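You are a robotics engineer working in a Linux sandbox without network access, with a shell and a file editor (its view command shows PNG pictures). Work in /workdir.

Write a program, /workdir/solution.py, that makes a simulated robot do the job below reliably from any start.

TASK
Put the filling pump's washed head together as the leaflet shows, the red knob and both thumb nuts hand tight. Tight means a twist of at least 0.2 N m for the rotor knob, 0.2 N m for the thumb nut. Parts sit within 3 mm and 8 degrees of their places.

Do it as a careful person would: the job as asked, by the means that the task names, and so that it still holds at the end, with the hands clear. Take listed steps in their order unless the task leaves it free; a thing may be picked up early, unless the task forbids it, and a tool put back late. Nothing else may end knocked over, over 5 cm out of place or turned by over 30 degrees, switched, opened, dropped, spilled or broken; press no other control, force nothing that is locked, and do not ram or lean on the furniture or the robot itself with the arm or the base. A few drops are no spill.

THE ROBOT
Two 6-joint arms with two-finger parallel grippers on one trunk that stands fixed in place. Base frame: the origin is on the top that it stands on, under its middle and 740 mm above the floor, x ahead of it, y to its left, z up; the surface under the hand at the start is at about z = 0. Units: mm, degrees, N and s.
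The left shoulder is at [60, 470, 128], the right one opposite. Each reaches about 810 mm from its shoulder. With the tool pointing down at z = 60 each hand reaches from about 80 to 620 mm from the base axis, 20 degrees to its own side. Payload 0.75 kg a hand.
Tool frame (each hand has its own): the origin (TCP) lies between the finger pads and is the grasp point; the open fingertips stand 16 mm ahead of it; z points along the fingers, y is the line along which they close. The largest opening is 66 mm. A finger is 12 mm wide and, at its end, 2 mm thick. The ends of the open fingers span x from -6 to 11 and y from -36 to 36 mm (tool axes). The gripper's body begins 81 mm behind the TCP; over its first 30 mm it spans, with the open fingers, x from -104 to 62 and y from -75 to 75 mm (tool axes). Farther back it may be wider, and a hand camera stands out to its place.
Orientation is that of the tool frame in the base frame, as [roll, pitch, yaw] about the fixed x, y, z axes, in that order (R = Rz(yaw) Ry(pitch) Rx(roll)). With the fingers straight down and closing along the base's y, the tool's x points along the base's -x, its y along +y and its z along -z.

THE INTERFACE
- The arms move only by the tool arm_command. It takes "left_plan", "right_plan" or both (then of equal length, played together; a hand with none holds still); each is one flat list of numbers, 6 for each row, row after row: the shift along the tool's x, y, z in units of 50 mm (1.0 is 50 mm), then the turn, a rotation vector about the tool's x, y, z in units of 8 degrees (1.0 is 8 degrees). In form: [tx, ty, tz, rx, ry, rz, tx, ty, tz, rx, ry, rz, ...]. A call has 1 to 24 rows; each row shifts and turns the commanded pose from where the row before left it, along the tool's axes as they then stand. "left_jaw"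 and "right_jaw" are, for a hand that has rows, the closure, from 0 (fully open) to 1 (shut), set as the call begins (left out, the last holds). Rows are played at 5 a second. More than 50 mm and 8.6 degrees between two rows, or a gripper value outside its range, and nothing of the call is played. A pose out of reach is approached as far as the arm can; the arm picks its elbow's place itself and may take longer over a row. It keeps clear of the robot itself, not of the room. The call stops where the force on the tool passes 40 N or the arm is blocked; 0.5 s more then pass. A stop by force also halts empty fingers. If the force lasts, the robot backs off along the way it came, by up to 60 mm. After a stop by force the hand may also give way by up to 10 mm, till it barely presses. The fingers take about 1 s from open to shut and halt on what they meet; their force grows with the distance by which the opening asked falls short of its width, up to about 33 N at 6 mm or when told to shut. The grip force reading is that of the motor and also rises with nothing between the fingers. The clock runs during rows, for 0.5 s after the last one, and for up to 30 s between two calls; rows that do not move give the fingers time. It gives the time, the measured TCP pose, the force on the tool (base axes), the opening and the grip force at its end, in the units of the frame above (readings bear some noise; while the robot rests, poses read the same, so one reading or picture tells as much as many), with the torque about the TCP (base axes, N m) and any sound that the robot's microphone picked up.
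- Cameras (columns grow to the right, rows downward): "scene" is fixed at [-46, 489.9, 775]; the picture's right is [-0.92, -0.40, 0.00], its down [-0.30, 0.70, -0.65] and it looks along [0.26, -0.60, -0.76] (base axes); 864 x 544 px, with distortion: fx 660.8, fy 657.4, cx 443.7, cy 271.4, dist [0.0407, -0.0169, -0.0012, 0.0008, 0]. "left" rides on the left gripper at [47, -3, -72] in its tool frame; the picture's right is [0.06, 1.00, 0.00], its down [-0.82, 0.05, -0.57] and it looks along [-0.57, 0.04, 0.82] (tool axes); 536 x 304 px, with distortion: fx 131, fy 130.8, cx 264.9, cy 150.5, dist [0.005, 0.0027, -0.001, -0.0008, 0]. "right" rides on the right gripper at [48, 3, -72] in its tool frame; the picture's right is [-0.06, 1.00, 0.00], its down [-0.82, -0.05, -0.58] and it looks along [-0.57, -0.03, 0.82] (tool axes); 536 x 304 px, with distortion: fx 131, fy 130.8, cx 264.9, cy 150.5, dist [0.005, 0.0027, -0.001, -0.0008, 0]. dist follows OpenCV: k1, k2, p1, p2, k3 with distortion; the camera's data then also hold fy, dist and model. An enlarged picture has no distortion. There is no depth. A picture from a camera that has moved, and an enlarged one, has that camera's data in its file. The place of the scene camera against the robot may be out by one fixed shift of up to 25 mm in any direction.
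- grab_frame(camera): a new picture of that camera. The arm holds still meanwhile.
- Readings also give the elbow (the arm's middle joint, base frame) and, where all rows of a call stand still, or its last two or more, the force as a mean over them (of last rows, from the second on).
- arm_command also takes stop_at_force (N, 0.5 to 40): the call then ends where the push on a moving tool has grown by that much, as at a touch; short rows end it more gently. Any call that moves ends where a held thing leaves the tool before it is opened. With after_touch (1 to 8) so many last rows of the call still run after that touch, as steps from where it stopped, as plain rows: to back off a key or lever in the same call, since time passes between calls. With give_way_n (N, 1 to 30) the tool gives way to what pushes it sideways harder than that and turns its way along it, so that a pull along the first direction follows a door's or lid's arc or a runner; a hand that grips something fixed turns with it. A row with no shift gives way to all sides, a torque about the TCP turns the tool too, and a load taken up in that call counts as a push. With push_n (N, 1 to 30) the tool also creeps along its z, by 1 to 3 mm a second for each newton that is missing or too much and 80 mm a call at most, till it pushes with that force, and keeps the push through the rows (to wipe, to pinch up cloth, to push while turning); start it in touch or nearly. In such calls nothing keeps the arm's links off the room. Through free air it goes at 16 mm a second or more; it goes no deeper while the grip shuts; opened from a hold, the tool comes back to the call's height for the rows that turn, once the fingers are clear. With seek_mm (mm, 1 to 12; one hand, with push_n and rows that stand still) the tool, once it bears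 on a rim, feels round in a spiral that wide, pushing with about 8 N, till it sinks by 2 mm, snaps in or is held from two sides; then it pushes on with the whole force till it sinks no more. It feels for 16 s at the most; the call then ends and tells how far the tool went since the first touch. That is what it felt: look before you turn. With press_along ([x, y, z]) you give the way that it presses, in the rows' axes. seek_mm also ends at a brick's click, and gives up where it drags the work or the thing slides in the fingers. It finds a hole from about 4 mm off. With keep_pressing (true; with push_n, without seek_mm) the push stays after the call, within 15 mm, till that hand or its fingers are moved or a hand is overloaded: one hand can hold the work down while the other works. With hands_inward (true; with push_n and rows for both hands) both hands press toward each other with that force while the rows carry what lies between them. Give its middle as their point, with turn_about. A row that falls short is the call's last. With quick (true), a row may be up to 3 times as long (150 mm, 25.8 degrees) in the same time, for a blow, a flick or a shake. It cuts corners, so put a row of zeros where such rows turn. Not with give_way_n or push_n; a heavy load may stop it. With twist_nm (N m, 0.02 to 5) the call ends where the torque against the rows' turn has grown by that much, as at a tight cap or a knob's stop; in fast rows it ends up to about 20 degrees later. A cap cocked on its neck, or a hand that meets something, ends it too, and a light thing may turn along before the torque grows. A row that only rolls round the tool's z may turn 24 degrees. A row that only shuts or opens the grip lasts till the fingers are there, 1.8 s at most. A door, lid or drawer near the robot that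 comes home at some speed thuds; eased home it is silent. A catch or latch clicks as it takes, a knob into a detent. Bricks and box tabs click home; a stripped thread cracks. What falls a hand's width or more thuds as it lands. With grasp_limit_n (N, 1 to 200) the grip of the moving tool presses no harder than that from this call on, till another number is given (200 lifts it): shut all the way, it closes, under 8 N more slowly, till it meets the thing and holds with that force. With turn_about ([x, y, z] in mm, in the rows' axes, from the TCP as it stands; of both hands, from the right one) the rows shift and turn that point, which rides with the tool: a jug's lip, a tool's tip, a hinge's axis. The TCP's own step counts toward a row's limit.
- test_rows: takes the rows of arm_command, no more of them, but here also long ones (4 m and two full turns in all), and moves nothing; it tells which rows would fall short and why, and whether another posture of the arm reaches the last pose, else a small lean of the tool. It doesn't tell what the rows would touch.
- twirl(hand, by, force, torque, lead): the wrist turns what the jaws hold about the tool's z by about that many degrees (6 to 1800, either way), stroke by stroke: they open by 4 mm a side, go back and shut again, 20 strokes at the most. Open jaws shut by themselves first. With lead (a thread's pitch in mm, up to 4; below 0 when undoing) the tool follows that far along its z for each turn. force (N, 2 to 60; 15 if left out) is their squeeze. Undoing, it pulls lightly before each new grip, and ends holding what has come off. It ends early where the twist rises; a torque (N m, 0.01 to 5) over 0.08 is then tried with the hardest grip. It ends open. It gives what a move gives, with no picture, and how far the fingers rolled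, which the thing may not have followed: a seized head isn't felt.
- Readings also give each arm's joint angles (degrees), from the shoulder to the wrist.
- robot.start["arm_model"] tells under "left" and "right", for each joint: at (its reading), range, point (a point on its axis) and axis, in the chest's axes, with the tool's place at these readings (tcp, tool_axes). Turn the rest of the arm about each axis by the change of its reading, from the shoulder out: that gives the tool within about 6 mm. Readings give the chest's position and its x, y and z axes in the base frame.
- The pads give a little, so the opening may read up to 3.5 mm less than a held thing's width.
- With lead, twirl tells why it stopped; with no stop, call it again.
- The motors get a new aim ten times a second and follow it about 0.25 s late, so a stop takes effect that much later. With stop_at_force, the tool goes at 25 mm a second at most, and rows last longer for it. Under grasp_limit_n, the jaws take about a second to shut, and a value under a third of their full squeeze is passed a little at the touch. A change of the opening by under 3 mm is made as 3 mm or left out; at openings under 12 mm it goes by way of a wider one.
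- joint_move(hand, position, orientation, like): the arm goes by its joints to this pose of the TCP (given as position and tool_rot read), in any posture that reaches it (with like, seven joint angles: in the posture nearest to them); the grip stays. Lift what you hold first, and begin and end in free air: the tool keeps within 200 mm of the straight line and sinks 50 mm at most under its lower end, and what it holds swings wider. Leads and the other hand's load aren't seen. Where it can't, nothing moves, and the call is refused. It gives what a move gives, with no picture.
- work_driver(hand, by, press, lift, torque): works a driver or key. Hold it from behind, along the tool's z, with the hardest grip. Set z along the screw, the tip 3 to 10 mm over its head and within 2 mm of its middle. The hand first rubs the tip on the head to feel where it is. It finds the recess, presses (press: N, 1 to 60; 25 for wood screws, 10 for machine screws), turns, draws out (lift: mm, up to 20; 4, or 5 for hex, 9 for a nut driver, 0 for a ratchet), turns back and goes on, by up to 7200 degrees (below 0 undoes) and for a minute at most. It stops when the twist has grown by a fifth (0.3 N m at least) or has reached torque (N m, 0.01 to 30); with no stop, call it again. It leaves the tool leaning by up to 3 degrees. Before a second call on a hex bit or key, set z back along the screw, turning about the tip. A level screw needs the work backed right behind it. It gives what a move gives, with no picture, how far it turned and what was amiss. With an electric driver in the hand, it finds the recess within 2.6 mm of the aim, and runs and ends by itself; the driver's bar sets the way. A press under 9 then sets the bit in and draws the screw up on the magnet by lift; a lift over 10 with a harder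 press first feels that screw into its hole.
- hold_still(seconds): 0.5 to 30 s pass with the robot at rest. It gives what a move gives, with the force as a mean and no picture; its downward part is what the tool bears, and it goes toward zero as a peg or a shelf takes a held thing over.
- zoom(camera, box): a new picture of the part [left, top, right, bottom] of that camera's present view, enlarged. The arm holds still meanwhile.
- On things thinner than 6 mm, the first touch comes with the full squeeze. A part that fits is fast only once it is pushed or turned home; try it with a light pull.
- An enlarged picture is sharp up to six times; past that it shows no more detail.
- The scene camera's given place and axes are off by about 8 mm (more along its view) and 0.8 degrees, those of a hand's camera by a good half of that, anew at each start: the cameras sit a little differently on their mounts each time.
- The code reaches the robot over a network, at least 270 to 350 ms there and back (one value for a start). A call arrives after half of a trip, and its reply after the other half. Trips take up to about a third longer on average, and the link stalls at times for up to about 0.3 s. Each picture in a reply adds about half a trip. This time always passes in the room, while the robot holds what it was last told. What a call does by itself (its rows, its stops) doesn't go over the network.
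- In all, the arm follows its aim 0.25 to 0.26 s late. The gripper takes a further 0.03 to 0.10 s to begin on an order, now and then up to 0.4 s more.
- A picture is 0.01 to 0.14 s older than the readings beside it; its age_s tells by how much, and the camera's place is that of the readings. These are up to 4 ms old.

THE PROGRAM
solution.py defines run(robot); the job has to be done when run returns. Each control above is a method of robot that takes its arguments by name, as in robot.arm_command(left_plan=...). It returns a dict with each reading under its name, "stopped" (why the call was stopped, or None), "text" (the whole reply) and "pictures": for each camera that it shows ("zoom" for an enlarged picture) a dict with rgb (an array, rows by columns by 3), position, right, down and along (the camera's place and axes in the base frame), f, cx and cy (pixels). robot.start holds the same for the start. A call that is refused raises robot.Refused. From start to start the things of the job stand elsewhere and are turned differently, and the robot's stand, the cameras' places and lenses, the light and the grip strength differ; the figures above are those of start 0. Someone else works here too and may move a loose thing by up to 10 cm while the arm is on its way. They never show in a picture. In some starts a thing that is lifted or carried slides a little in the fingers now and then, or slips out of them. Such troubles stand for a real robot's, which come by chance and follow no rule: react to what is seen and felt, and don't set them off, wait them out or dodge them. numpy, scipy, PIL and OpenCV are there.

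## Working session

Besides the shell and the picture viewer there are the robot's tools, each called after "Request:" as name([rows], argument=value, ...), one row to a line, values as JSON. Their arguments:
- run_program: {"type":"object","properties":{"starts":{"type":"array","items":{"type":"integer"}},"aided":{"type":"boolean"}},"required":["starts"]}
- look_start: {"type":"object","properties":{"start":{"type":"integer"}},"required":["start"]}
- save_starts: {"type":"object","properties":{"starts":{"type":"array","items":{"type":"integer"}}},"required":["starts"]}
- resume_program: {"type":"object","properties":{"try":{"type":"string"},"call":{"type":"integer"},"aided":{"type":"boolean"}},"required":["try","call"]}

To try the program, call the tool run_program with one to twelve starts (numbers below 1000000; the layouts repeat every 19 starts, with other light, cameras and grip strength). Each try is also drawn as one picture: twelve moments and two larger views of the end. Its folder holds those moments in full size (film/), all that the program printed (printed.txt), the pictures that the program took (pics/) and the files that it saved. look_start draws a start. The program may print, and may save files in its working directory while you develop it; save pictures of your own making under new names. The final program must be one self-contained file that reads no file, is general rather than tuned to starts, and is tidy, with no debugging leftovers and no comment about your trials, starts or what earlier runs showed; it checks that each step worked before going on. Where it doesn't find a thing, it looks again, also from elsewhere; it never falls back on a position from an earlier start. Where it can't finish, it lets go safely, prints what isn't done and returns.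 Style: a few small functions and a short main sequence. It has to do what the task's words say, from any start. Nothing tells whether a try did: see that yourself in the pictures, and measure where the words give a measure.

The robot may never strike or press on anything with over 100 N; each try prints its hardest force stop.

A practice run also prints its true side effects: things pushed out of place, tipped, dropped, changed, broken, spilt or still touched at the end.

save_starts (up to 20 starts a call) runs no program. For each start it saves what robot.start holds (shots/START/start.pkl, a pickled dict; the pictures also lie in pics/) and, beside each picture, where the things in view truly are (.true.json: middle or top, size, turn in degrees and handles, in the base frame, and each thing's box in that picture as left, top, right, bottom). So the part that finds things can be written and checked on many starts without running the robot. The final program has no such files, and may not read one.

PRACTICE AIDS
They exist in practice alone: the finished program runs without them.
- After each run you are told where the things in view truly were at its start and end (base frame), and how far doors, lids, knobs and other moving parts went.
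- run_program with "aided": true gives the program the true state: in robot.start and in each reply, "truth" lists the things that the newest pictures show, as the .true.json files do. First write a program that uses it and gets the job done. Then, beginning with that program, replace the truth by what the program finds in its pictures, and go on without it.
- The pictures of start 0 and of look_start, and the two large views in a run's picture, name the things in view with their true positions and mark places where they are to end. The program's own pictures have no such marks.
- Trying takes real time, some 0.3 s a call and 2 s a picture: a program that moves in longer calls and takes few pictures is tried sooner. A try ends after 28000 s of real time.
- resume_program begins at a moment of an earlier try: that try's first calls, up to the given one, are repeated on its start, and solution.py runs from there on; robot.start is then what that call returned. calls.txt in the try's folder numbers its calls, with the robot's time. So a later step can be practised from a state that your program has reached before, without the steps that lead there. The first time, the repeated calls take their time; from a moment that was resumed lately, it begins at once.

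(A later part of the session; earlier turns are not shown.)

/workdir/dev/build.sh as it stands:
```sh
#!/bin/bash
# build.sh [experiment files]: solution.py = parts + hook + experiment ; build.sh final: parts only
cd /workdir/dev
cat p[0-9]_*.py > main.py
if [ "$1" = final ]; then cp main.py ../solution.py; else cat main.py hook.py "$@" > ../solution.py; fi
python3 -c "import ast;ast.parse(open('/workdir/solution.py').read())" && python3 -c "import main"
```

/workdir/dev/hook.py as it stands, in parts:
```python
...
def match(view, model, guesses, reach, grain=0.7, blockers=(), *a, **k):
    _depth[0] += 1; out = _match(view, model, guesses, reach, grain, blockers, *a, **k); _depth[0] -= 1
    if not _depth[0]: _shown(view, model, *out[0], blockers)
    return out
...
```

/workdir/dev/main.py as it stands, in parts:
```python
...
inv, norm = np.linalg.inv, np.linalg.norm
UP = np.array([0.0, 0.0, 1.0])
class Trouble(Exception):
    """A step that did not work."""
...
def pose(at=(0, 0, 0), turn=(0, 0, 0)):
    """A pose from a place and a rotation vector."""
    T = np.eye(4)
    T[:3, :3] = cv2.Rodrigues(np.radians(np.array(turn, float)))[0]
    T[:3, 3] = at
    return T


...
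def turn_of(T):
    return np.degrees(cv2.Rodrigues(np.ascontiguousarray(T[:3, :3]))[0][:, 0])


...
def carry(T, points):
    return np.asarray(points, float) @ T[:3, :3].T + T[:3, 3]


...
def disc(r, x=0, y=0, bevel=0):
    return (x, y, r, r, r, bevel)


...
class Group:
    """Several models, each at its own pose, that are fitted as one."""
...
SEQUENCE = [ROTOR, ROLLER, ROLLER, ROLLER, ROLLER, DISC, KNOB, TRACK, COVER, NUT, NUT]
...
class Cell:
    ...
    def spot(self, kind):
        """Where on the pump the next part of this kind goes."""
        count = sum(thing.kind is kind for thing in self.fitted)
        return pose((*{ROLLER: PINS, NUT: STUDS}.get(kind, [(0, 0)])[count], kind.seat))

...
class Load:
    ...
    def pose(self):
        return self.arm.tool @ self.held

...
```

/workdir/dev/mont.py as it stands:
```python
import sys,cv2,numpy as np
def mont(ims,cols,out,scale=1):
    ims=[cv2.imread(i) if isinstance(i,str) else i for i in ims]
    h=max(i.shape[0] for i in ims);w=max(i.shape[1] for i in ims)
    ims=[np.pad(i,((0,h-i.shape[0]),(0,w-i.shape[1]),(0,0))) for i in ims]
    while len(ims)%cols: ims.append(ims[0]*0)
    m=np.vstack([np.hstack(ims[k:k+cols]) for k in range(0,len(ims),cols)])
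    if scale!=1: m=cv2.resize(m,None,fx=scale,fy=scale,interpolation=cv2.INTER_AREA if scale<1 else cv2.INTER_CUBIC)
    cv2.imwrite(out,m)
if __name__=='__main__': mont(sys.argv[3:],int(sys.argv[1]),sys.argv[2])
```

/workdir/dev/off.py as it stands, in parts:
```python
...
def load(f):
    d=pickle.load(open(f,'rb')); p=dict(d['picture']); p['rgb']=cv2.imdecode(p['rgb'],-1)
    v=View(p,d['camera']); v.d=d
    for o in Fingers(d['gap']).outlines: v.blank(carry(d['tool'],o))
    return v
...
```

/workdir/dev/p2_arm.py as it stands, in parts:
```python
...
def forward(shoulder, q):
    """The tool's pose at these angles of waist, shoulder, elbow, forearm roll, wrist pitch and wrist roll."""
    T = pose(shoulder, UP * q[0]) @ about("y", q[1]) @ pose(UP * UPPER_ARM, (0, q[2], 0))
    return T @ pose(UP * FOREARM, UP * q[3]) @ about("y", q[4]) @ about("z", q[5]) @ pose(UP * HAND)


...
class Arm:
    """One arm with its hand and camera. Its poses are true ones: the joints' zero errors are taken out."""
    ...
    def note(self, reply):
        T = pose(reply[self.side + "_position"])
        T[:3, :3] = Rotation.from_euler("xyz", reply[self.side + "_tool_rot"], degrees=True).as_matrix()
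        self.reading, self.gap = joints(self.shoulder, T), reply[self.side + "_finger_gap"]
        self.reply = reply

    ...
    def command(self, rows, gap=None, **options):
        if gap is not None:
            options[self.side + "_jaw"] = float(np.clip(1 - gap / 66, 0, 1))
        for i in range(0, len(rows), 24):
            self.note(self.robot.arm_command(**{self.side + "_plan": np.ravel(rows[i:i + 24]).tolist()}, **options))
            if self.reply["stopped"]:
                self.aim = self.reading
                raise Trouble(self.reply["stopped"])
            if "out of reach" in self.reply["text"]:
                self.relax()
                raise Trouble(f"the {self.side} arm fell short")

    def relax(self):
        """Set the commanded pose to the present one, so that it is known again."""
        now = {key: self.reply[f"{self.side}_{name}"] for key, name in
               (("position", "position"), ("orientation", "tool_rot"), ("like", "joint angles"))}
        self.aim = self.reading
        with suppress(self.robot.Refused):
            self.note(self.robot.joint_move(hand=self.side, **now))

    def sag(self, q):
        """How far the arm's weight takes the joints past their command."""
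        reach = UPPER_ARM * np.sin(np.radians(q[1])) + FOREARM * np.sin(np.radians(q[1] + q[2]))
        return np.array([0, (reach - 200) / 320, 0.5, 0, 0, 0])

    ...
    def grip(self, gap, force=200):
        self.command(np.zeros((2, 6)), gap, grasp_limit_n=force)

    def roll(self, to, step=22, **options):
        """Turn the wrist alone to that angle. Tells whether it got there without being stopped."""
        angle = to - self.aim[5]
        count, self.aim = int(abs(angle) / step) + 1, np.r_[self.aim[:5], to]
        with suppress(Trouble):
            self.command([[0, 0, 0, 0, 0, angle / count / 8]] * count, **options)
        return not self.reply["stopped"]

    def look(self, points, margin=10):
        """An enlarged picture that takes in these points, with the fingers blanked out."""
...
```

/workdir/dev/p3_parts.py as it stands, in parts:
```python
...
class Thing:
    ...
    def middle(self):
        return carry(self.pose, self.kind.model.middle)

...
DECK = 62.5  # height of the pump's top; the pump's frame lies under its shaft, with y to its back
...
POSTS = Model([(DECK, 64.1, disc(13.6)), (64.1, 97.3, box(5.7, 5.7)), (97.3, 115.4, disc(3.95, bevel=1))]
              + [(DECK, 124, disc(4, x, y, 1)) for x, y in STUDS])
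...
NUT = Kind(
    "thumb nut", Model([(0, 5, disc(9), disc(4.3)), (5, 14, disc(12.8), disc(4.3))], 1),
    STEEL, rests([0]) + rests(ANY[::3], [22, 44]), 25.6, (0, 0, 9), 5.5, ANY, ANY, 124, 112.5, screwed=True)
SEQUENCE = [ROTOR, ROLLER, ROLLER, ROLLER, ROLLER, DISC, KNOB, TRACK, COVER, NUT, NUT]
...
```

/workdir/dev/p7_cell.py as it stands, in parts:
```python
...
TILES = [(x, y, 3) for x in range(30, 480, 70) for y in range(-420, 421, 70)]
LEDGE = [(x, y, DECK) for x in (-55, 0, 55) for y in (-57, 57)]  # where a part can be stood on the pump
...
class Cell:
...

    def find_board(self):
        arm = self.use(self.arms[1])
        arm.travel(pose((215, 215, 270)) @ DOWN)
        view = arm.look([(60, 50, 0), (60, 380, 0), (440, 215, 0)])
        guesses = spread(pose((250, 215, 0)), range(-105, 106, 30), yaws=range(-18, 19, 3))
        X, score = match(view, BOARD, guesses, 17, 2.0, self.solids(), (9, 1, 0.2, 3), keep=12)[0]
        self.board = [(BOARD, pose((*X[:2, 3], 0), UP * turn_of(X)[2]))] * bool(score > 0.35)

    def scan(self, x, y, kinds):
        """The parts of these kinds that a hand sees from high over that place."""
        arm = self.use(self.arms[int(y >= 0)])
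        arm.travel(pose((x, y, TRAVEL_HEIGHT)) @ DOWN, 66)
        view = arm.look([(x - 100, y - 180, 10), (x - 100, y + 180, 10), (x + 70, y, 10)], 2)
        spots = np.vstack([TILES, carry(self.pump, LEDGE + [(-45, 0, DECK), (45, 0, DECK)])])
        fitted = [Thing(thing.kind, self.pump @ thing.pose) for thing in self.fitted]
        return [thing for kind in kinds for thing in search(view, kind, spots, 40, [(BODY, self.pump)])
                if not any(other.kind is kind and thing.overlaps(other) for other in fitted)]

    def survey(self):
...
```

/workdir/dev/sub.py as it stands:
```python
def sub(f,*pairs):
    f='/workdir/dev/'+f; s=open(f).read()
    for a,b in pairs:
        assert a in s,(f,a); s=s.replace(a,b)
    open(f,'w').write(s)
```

View /tmp/m.png

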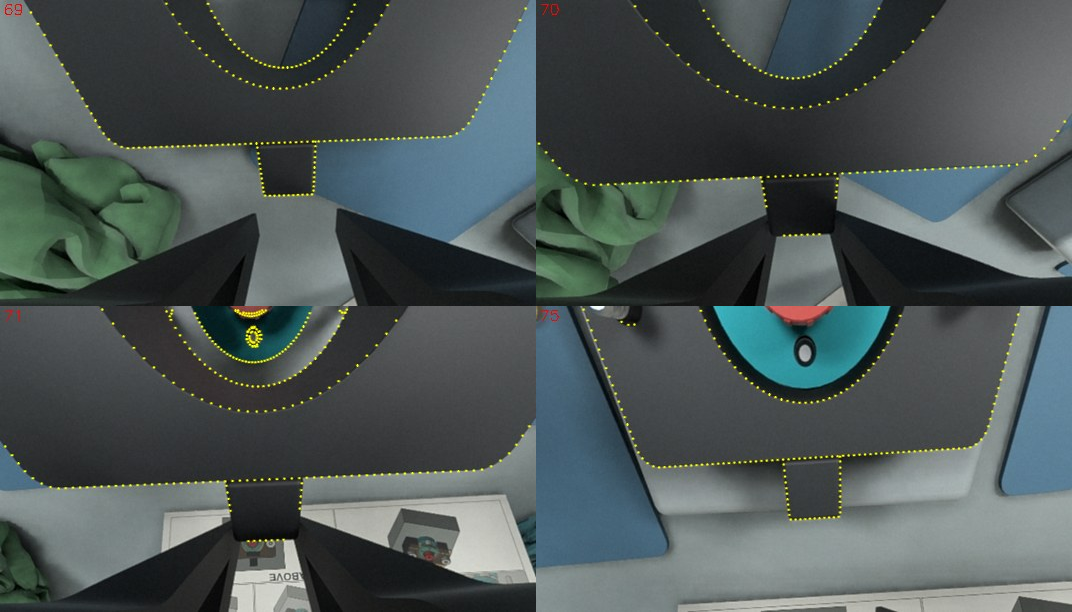

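```bash
cd /workdir; awk '/===== knob/{f=1} /===== track/{f=0} f' runs/020_start13/log.txt | sed 's/stops so far.*40 N//; s/joint hand.*|\(.*F\)/joint \1/; s/grasp_limit_n/lim/' | cut -c1-170 | tail -42; for s in 2 3 13; do grep -E "=====|regrip|TWIST" runs/020_start$s/log.txt | awk '/regrip/{printf "%s(%s) ", $4, $2} /TWIST/{printf "T%s@%s ", $2,$4} /=====/{if($2~/knob|thumb/) printf "\n%s: ", $2}'; done
```

```text
  #299 529.5  R=1 | [192.7, -37.1, 132.2] F [1.0, 1.4, 3.5] M [-0.24, -0.05, 0.04] g 35.5 0.0  
  #300 530.5  R=1 | [193.3, -38.4, 132.0] F [3.1, 13.8, 0.6] M [-0.2, 0.01, 0.01] g 35.5 0.1  
  regrip right left 2.9 off [-0.4 -0.4 -1.3] ([198.0, -44.0, 119.0], 0, 114.0) elbow 73
  #301 532.5  R=2 lim=10 R_jaw=1.0 | [192.6, -38.6, 132.3] F [0.8, 6.2, -1.2] M [0.25, -0.01, -0.03] g 24.1 9.1  
  #302 536.4  R=15 twist_nm=0.1 | [192.8, -38.7, 132.1] F [0.0, 3.5, -1.2] M [0.2, -0.02, 0.02] g 23.6 8.8  
  #303 537.8  R=2 lim=200 R_jaw=0.45 | [193.0, -39.7, 132.3] F [2.1, 2.6, -2.5] M [0.25, -0.01, 0.02] g 35.5 0.0  
  #304 539.0  R=1 | [192.9, -39.6, 134.4] F [0.0, 0.8, -2.4] M [-0.2, 0.03, -0.01] g 35.5 0.1  
  #305 542.8  R=15 | [193.8, -38.7, 136.2] F [0.2, 3.9, -1.3] M [-0.2, 0.14, -0.02] g 35.5 0.1  
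    v64 KNOB 0.70 at [196.8 -46.9 118.4] tilt 0.6 yaw 0.0
  #307 544.4  R=1 | [193.0, -38.0, 134.1] F [0.2, 2.3, 4.7] M [-0.26, -0.04, 0.04] g 35.5 0.1  
  regrip right left 2.2 off [-0.8  0.   1.5] ([198.0, -44.0, 117.0], 0, 159.0) elbow 73
  #308 546.4  R=2 lim=10 R_jaw=1.0 | [192.9, -38.1, 130.1] F [-2.5, -6.0, -0.2] M [0.15, -0.2, -0.01] g 24.1 8.4  
  #309 552.2  R=15 twist_nm=0.1 | [192.8, -38.0, 129.3] F [1.4, 3.5, 3.8] M [-0.23, 0.17, 0.03] g 23.6 8.8  
  #310 553.6  R=2 lim=200 R_jaw=0.45 | [192.6, -38.0, 129.2] F [1.2, -0.8, 0.2] M [0.19, -0.17, 0.02] g 35.5 0.0  
  #311 554.6  R=1 | [192.7, -38.3, 129.3] F [0.8, 4.2, -3.5] M [-0.04, -0.03, 0.01] g 35.5 0.0  
  #312 558.4  R=15 | [192.9, -36.6, 133.3] F [1.5, 6.7, -0.3] M [-0.24, -0.02, 0.05] g 35.5 0.1  
    v65 KNOB 0.63 at [196.8 -46.8 117. ] tilt 2.5 yaw 0.1
  #314 560.0  R=1 | [194.2, -37.3, 132.8] F [3.0, 9.6, 2.2] M [-0.2, 0.16, -0.03] g 35.5 0.1  
  regrip right left 0.8 off [0.4 0.3 1.6] ([198.0, -44.0, 116.0], 0, -157.0) elbow 72
  #315 561.4  R=2 lim=200 R_jaw=1.0 | [193.6, -37.4, 131.6] F [3.7, 9.6, 2.8] M [-0.21, 0.26, 0.0] g 23.6 31.3  
  #316 567.0  R=24 twist_nm=0.2 | [192.2, -38.8, 131.0] F [1.9, 8.1, 2.7] M [-0.33, 0.28, 0.04] g 23.2 30.4  
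  #317 571.1  R=17 twist_nm=0.2 | [192.1, -37.7, 130.9] F [-0.6, -2.0, 0.6] M [-0.03, -0.08, -0.26] g 23.1 31.4 STOP stopped in row 15 (right hand): the torque grew by th
  #318 572.2  R=1 | [192.0, -37.7, 130.9] F [0.2, 0.2, -0.9] M [-0.09, 0.16, 0.35] g 23.1 31.1  
  #319 573.2  R=1 | [191.7, -37.5, 130.9] F [-0.8, -2.3, 0.0] M [-0.24, -0.1, 0.45] g 23.2 31.0  
  TWIST 0.45 at 107
  #320 574.6  R=2 lim=200 R_jaw=0.45 | [191.7, -37.5, 130.8] F [-1.7, 0.4, -0.2] M [0.04, -0.03, 0.02] g 36.1 0.1  
  #321 575.6  R=1 | [192.4, -35.1, 137.0] F [0.6, 1.0, -5.1] M [0.17, -0.17, -0.05] g 36.1 0.2  
  #322 579.0  R=13 | [193.2, -33.8, 140.8] F [3.2, 12.3, 1.3] M [-0.25, -0.01, 0.02] g 36.1 0.1  
    v66 KNOB 0.66 at [196.4 -47.  116.2] tilt 0.8 yaw 0.0
  #324 580.6  R=1 | [193.8, -36.7, 134.8] F [1.3, 4.6, 3.1] M [-0.17, 0.15, -0.01] g 36.1 0.0  
  #325 581.6  R=1 | [193.7, -37.7, 134.5] F [1.9, 1.9, 3.1] M [0.13, -0.01, -0.03] g 36.1 0.0  
  #326 582.7  R=1 | [193.7, -38.0, 132.3] F [-1.0, -2.8, 1.0] M [0.02, 0.06, 0.0] g 36.1 0.1  
  #327 583.7  R=1 | [193.8, -38.1, 130.5] F [-1.8, -9.4, -2.4] M [0.27, -0.03, 0.02] g 36.1 0.1  
  regrip right left 0.0 off [ 0.4 -0.1  0.1] ([198.0, -44.0, 116.0], 0, -55.0) elbow 73
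  #328 585.1  R=2 lim=200 R_jaw=1.0 | [193.1, -37.6, 130.5] F [-0.6, -1.3, 2.4] M [-0.16, 0.08, 0.02] g 23.2 31.5  
  #329 586.3  R=24 twist_nm=0.2 | [193.2, -37.7, 130.4] F [-0.9, -3.0, -1.1] M [0.06, -0.1, -0.28] g 23.1 30.8 STOP stopped in row 3 (right hand): the torque grew by the 
  #330 587.4  R=1 | [193.2, -37.7, 130.5] F [1.1, 0.4, 0.4] M [-0.05, 0.18, 0.4] g 23.1 31.0  
  TWIST 0.4 at -160
  #331 588.8  R=2 lim=200 R_jaw=0.45 | [193.1, -37.6, 130.5] F [0.0, -0.8, -0.1] M [0.02, 0.08, -0.01] g 36.1 0.1  
  #332 590.2  R=3 | [193.2, -36.9, 174.8] F [0.5, 0.6, -6.4] M [0.21, 0.02, -0.03] g 36.1 0.0  
  FITTED knob 590.2
CHECKPOINT 7 call 332 t 590.2

knob: 7.5(right) 7.7(right) 6.8(right) 5.4(right) 4.4(right) 3.4(right) 2.2(right) 1.0(right) T0.43@74 0.4(right) T0.41@-153 
thumb: 10.3(right) 8.7(right) 7.5(right) 6.8(right) 5.5(right) 4.6(right) 3.4(right) 2.3(right) T0.44@-120 2.4(right) T0.44@-154 
thumb: 9.8(left) 9.3(left) 8.7(left) 7.4(left) 6.2(left) 5.2(left) 4.0(left) 3.3(left) 1.9(left) T0.4@-131 2.2(left) T0.41@-154 
knob: 7.8(right) 6.6(right) 5.8(right) 4.3(right) 3.4(right) 2.3(right) 1.3(right) T0.42@73 0.5(right) T0.47@-145 
thumb: 10.1(right) 8.5(right) 7.6(right) 6.5(right) 5.2(right) 4.1(right) 3.1(right) 2.1(right) T0.4@-142 2.1(right) T0.39@-108 
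thumb: 10.1(left) 8.7(left) 7.6(left) 6.7(left) 5.7(left) 4.4(left) 3.3(left) 2.5(left) T0.44@-136 2.4(left) T0.52@-134 
knob: 6.5(right) 6.2(right) 5.2(right) 4.2(right) 2.9(right) 2.2(right) 0.8(right) T0.45@107 0.0(right) T0.4@-160 
thumb: 9.6(left) 8.6(left) 7.6(left) 6.5(left) 5.2(left) 4.3(left) 3.4(left) 2.2(left) T0.39@-136 2.1(left) T0.38@-131 
thumb: 9.8(right) 9.3(right) 8.4(right) 7.2(right) 6.1(right) 5.2(right) 4.0(right) 3.1(right) 2.1(right) T0.52@-129 2.4(right) T0.5@-128 
```

```bash
cd /workdir; grep -E "NUT|held" runs/020_start13/log.txt | tail -32 | head -8 | cut -c1-120;  grep -E "pick" runs/020_start{2,3,13}/log.txt | grep -E "1[0-9]\.0\], [0-9]+" | tail -30 | awk '{print $0}' | cut -c10-120 | grep -E "13.0\]| 8.0\]|7.0\]"; python3 dev/mont.py 2 /tmp/m.png $(grep -E "NUT" runs/020_start13/log.txt | sed -n '1p;2p;3p;14p' | awk '{printf "runs/020_start13/v%03d.jpg ", substr($1,2)}')
```

```text
    held [0.4 1.1 0.9] [-2.4  1.3  0.2] 23.1
    v80 NUT 0.74 at [194.5   2.9 138.2] tilt 0.2 yaw 86.4
    held [0.5 1.  1. ] [-2.7  0.5  0.3] 23.1
    v81 NUT 0.54 at [194.9   1.9 129.1] tilt 2.6 yaw 86.3
    v82 NUT 0.60 at [193.4   2.  129.1] tilt 2.0 yaw 86.3
    v83 NUT 0.67 at [193.6   1.5 128.1] tilt 0.7 yaw 0.0
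    v84 NUT 0.68 at [193.5   1.5 127.1] tilt 0.8 yaw 0.0
    v85 NUT 0.67 at [193.5   1.9 126. ] tilt 0.8 yaw 0.0
start2/log.txt:  pick [190.  187.3  14.4] 0 truth ([186.0, 187.0, 13.0], 0, -70.0)
start2/log.txt:  pick [173.7 120.   14.8] 1 truth ([171.0, 119.0, 13.0], 0, 141.0)
start3/log.txt:  pick [214.  162.4  13.9] 2 truth ([216.0, 163.0, 13.0], 0, -89.0)
start3/log.txt:  pick [210.9  90.   14.4] 1 truth ([214.0, 91.0, 13.0], 0, 86.0)
start13/log.txt:  pick [168.7 162.9  14.9] 1 truth ([167.0, 165.0, 13.0], 0, -90.0)
start13/log.txt:  pick [ 80.7 158.   12.9] 1 truth ([79.0, 160.0, 13.0], 0, -169.0)
```

View /tmp/m.png

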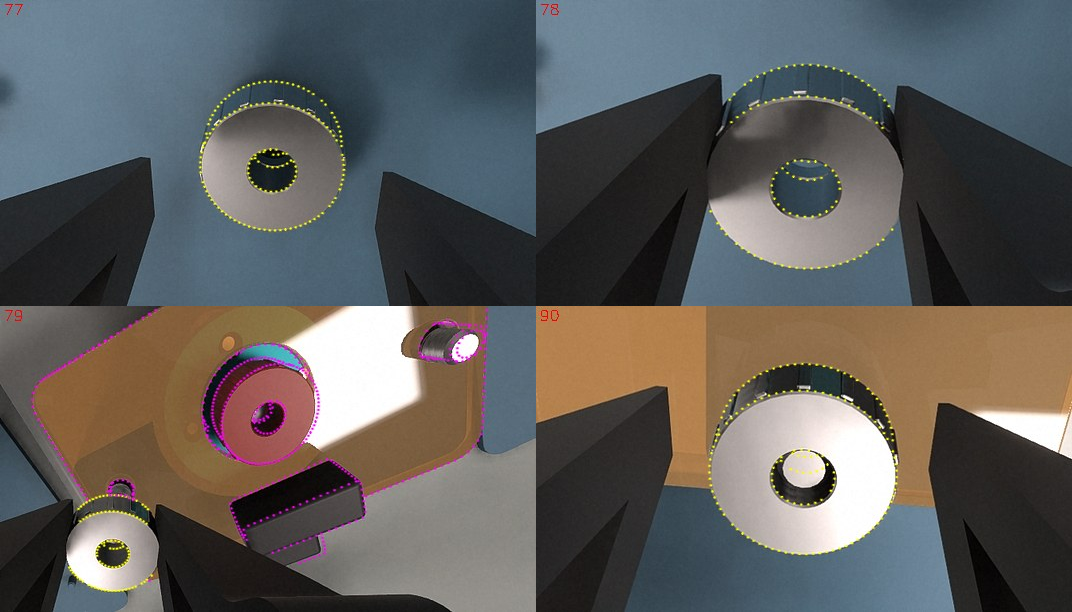

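```bash
cd /workdir
cd dev; cat sub.py; cat > /tmp/ed.py <<'E'
import sys; sys.path.insert(0,'/workdir/dev')
from sub import sub
sub('p2_arm.py',
('''            if self.reply["stopped"]:
                self.aim = self.reading
                raise Trouble(self.reply["stopped"])
            if "out of reach" in self.reply["text"]:
                self.relax()
                raise Trouble(f"the {self.side} arm fell short")

    def relax(self):
        """Set the commanded pose to the present one, so that it is known again."""
        now = {key: self.reply[f"{self.side}_{name}"] for key, name in
               (("position", "position"), ("orientation", "tool_rot"), ("like", "joint angles"))}
        self.aim = self.reading
        with suppress(self.robot.Refused):
            self.note(self.robot.joint_move(hand=self.side, **now))
''','''            why = self.reply["stopped"] or "out of reach" in self.reply["text"] and f"the {self.side} arm fell short"
            if why:
                self.relax()
                raise Trouble(why)

    def relax(self):
        """Command the pose that holds the hand where it is, so that the commanded pose is known again."""
        self.aim = self.reading + self.lag.mean(0) - self.sag(self.reading)
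        T = forward(self.shoulder, self.aim)
        angles = Rotation.from_matrix(T[:3, :3]).as_euler("xyz", degrees=True)
        with suppress(self.robot.Refused):
            self.note(self.robot.joint_move(hand=self.side, position=T[:3, 3].tolist(), orientation=angles.tolist(),
                                            like=self.reply[self.side + "_joint angles"]))
'''),
('''        with suppress(Trouble):
            self.command([[0, 0, 0, 0, 0, angle / count / 8]] * count, **options)
        return not self.reply["stopped"]
''','''        with suppress(Trouble):
            self.command([[0, 0, 0, 0, 0, angle / count / 8]] * count, **options)
            return True
        return False
'''))
sub('p3_parts.py',
('(5, 14, disc(12.8), disc(4.3))','(5, 14, disc(13), disc(4.3))'),
('25.6, (0, 0, 9)','26, (0, 0, 9)'))
sub('p7_cell.py',
('''    def find_board(self):''','''    def follow_pump(self, arm, blockers=(), reach=6):
        """Measure the pump afresh, since it slides when it is pushed. Tells whether it was seen."""
        view = arm.look(carry(self.pump, POSTS.points), reach + 2)
        X, score = match(view, Group(self.head()), [self.pump], reach, 0.6, blockers, (3, 0.05, 0.05, 0.5))[0]
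        if score > 0.33:
            self.pump = X
        return score > 0.33

    def find_board(self):'''),
('''        spots = np.vstack([TILES, carry(self.pump, LEDGE + [(-45, 0, DECK), (45, 0, DECK)])])
        fitted = [Thing(thing.kind, self.pump @ thing.pose) for thing in self.fitted]
''','''        fitted = [Thing(thing.kind, self.pump @ thing.pose) for thing in self.fitted]
        head = [(side, 10, min(thing.middle[2] + 5, 110)) for thing in fitted[-1:] for side in (-30, 30)]
        spots = np.vstack([TILES, carry(self.pump, LEDGE + [(-45, 0, DECK), (45, 0, DECK)] + head)])
'''))
E
python3 /tmp/ed.py; grep -n "def sub" -A8 sub.py | head -3
```

```text
def sub(f,*pairs):
    f='/workdir/dev/'+f; s=open(f).read()
    for a,b in pairs:
        assert a in s,(f,a); s=s.replace(a,b)
    open(f,'w').write(s)
1:def sub(f,*pairs):
2-    f='/workdir/dev/'+f; s=open(f).read()
3-    for a,b in pairs:
```

```bash
cd /workdir; ./build.sh 2>/dev/null || dev/build.sh; cat > /tmp/a.py <<'E'
import sys,re; sys.path.insert(0,'/workdir/dev')
from off import *
for s in (0,2,3,8,13,18):
    R=f'/workdir/runs/020_start{s}/'; n=-1; held=None; out=[]; seen=0
    for l in open(R+'log.txt'):
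        if l.startswith('CHECKPOINT'):
            n=int(l.split()[1]); st=pickle.load(open(R+f'ck_{n}.pkl','rb')); seen=0
            cell=Cell.__new__(Cell); cell.fitted=[]; cell.pump=st['pump']
            for k in SEQUENCE[:n]: cell.fitted.append(Thing(k,cell.spot(k)))
            out.append('\n  '+SEQUENCE[n].name[:6])
        m=re.match(r'\s+v(\d+) (\w+) ([\d.]+) at \[(.*)\] tilt (\S+) yaw (\S+)',l)
        if m and m[2]!='Group': held=m
        if m and m[2]=='Group' and seen<2:
            seen+=1
            v=load(R+f'v{int(m[1]):03}.pkl'); k=SEQUENCE[n]
            H=pose(np.array(held[4].split(),float),UP*float(held[6]))@pose(-k.model.middle)
            res=[]
            for zs in (0.05,3):
                X,sc=match(v,Group(cell.head()),[cell.pump],6,0.6,[(k.model,H)],(3,zs,0.05,0.5))[0]
                D=inv(cell.pump)@X; res.append(f'{sc:.2f} {D[:3,3]} {turn_of(D)[2]:.1f}' if zs<1 else f'z{D[2,3]:.1f}')
            out.append(f'{v.d["side"][0]} '+' '.join(res)+' |')
    print(s,*out)
E
python3 /tmp/a.py | sed 's/  */ /g'
```

```text
0 
 rotor l 0.61 [1.1 1.1 0. ] -0.3 z0.6 | l 0.54 [1.2 0.9 0. ] -0.2 z0.9 | 
 roller r 0.59 [-0.6 0.5 0. ] -0.0 z0.3 | r 0.58 [-0.8 0.5 0. ] -0.0 z0.3 | 
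 roller r 0.42 [-1. -0. 0.] -0.0 z1.4 | r 0.43 [-0.9 -0.3 0. ] 0.0 z1.3 | 
 roller r 0.63 [-0.6 0.6 0. ] -0.0 z1.3 | r 0.67 [-0.5 0.5 0. ] -0.1 z1.2 | 
 roller l 0.57 [0.7 0.7 0. ] -0.2 z0.4 | l 0.56 [0.9 0.8 0. ] -0.2 z0.7 | 
 disc l 0.52 [1.5 0.5 0. ] 0.2 z1.4 | l 0.46 [1.1 0.6 0. ] -0.0 z1.1 | 
 knob l 0.50 [ 0. 0. -0.] 0.3 z-0.7 | l 0.50 [ 0.1 -0.2 -0. ] 0.3 z-0.9 |
2 
 rotor l 0.67 [ 0.2 -0.4 0. ] -0.2 z0.3 | l 0.65 [ 0. -0.5 0. ] -0.2 z0.4 | 
 roller l 0.61 [-0.2 -1.3 -0. ] -0.0 z-0.1 | l 0.61 [-0.3 -1.1 0. ] 0.0 z0.1 | 
 roller r 0.43 [-0.9 0.5 0. ] 0.5 z1.2 | r 0.45 [-0.9 0.7 0. ] 0.4 z0.9 | 
 roller r 0.58 [-1. 0.2 0. ] 0.2 z0.7 | r 0.59 [-1. 0. 0.] 0.0 z0.4 | 
 roller l 0.50 [-0.3 -0.9 0. ] -0.1 z0.6 | l 0.52 [-0.3 -1. 0. ] -0.1 z0.5 | 
 disc l 0.60 [-0.4 -0. 0. ] -0.5 z0.1 | l 0.56 [-0.5 0.1 0. ] -0.3 z0.0 | 
 knob r 0.70 [-0.8 0.9 0. ] -0.1 z0.3 | r 0.71 [-0.8 0.6 -0. ] -0.0 z-0.1 | 
 track r 0.00 [0. 0. 0.] 0.0 z0.0 | r 0.00 [0. 0. 0.] 0.0 z0.0 | 
 cover r 0.63 [-0. -0.2 -0. ] -0.1 z-0.9 | r 0.61 [-0. 0.1 -0. ] -0.1 z-0.9 | 
 thumb l 0.64 [ 0.5 -1.2 0. ] -0.4 z0.5 | l 0.66 [ 0.2 -1.2 0. ] -0.4 z0.4 | 
 thumb l 0.40 [ 0.7 -0. 0. ] -0.8 z0.8 | l 0.41 [ 0.7 -0.1 0. ] -0.2 z1.0 |
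3 
 rotor l 0.74 [ 1.3 -0.2 -0. ] 0.3 z-0.1 | l 0.71 [1.5 0.2 0. ] -0.0 z0.3 | 
 roller r 0.56 [-1.5 -0.4 0. ] 0.3 z0.2 | r 0.51 [-1.6 -0.3 0. ] 0.2 z0.7 | 
 roller l 0.51 [0.9 0.1 0. ] -0.4 z0.5 | l 0.52 [ 1.1 -0.1 0. ] -0.4 z0.4 | 
 roller l 0.63 [ 1. -0.1 0. ] -0.1 z0.5 | l 0.67 [0.7 0.3 0. ] -0.1 z0.3 | 
 roller l 0.59 [0.7 0.1 0.1] -0.0 z0.9 | l 0.59 [ 1. -0.4 0.1] -0.1 z0.8 | 
 disc l 0.50 [1.1 0.3 0. ] -0.3 z0.9 | l 0.56 [1.2 0.3 0. ] -0.1 z0.9 | 
 knob r 0.52 [-1.4 0.1 -0. ] -0.7 z-0.4 | r 0.50 [-1.1 -0.3 -0. ] -0.8 z-0.1 | 
 track r 0.58 [ 1.6 -1. -0. ] 0.0 z-3.2 | r 0.61 [ 1.3 -1.2 -0. ] -0.0 z-1.5 | 
 cover r 0.62 [ 1.9 -0.9 0. ] 0.1 z1.5 | r 0.58 [ 1.9 -1. 0. ] 0.3 z1.1 | 
 thumb l 0.45 [ 3.8 -1.2 -0. ] 0.9 z1.3 | l 0.48 [ 3.7 -1. -0. ] 0.6 z1.5 | 
 thumb l 0.34 [4.5 0.1 0. ] -0.0 z1.8 | l 0.37 [ 3.9 -0.5 0. ] 0.8 z1.5 |
8 
 rotor l 0.71 [-0.7 0.6 -0. ] 0.1 z-0.1 | l 0.71 [-0.5 0.8 0. ] 0.2 z0.5 | 
 roller l 0.56 [-1.6 0.8 -0. ] 0.1 z-0.8 | l 0.52 [-1.3 0.6 -0. ] -0.1 z-1.5 | 
 roller l 0.63 [-0.6 0.3 -0. ] -0.4 z-0.5 | l 0.63 [-0.6 0.1 -0. ] -0.4 z-0.4 | 
 roller l 0.49 [ 0.3 0.1 -0. ] 0.1 z-0.4 | l 0.47 [0.1 0.1 0. ] 0.0 z-0.2 | 
 roller r 0.61 [ 0.4 0.1 -0. ] 0.8 z-0.1 | r 0.59 [ 0.4 0.3 -0. ] 0.8 z-0.1 | 
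 disc l 0.62 [-0.6 0.6 0. ] -0.2 z0.3 | l 0.63 [-0.4 0.4 0. ] -0.2 z0.1 | 
 knob l 0.48 [-0.2 0.7 0. ] -0.1 z0.8 | l 0.44 [-0.2 0.3 0. ] -0.1 z1.1 |
13 
 rotor l 0.65 [-0.4 0.1 -0. ] -0.2 z-0.3 | l 0.69 [-0.3 0.1 -0. ] -0.2 z-0.4 | 
 roller l 0.71 [ 0.2 0.2 -0. ] -0.2 z-0.3 | l 0.74 [-0.3 0.3 0. ] -0.3 z0.0 | 
 roller l 0.72 [0.2 0.1 0. ] -0.1 z0.3 | l 0.72 [ 0.3 -0.1 0. ] -0.1 z0.4 | 
 roller l 0.65 [ 0.8 0.1 -0. ] 0.3 z-0.5 | l 0.69 [ 0.8 -0. -0. ] 0.2 z-0.3 | 
 roller r 0.56 [ 0.6 -0. 0. ] 0.1 z0.0 | r 0.56 [ 0.7 -0.2 -0. ] 0.1 z-0.1 | 
 disc l 0.53 [-0.2 0.1 0. ] -0.3 z1.4 | l 0.52 [-0.1 0. 0. ] -0.6 z1.3 | 
 knob l 0.54 [-0.1 0. 0. ] 0.4 z0.8 | l 0.53 [0.2 0.1 0. ] 0.4 z0.9 | 
 track r 0.00 [0. 0. 0.] 0.0 z0.0 | r 0.00 [0. 0. 0.] 0.0 z0.0 | 
 cover r 0.61 [ 0.1 -0.5 -0. ] -0.2 z-0.3 | r 0.64 [ 0.5 -0.6 -0. ] -0.1 z-0.4 | 
 thumb l 0.49 [-0.8 -0.5 0. ] -0.4 z0.3 | l 0.44 [-1.1 -0.3 0. ] -0.5 z0.4 | 
 thumb l 0.50 [0.8 0.5 0. ] 0.1 z0.4 | l 0.49 [0.8 0.6 0. ] 0.1 z0.3 |
18 
 rotor l 0.55 [ 0. -0.2 -0. ] -0.1 z-0.4 | l 0.52 [-0.3 -0.4 -0. ] -0.1 z-1.1 | 
 roller l 0.55 [-0.3 0.1 -0. ] 0.1 z-1.4 | l 0.52 [-0.1 0.2 -0. ] 0.0 z-1.1 | 
 roller l 0.48 [ 0.2 -0.1 -0. ] 0.0 z-0.7 | l 0.49 [ 0.6 -0.2 -0. ] 0.1 z-0.6 | 
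 roller l 0.52 [ 0.5 0.4 -0. ] 0.3 z-1.0 | l 0.50 [ 0.4 0.3 -0. ] 0.2 z-1.1 | 
 roller l 0.62 [0.2 0.2 0. ] 0.6 z0.5 | l 0.63 [ 0.4 -0. 0. ] 0.5 z0.1 | 
 disc l 0.57 [ 0.1 0.5 -0. ] 0.1 z-0.9 | l 0.62 [ 0.4 0.4 -0. ] 0.1 z-0.3 | 
 knob
```

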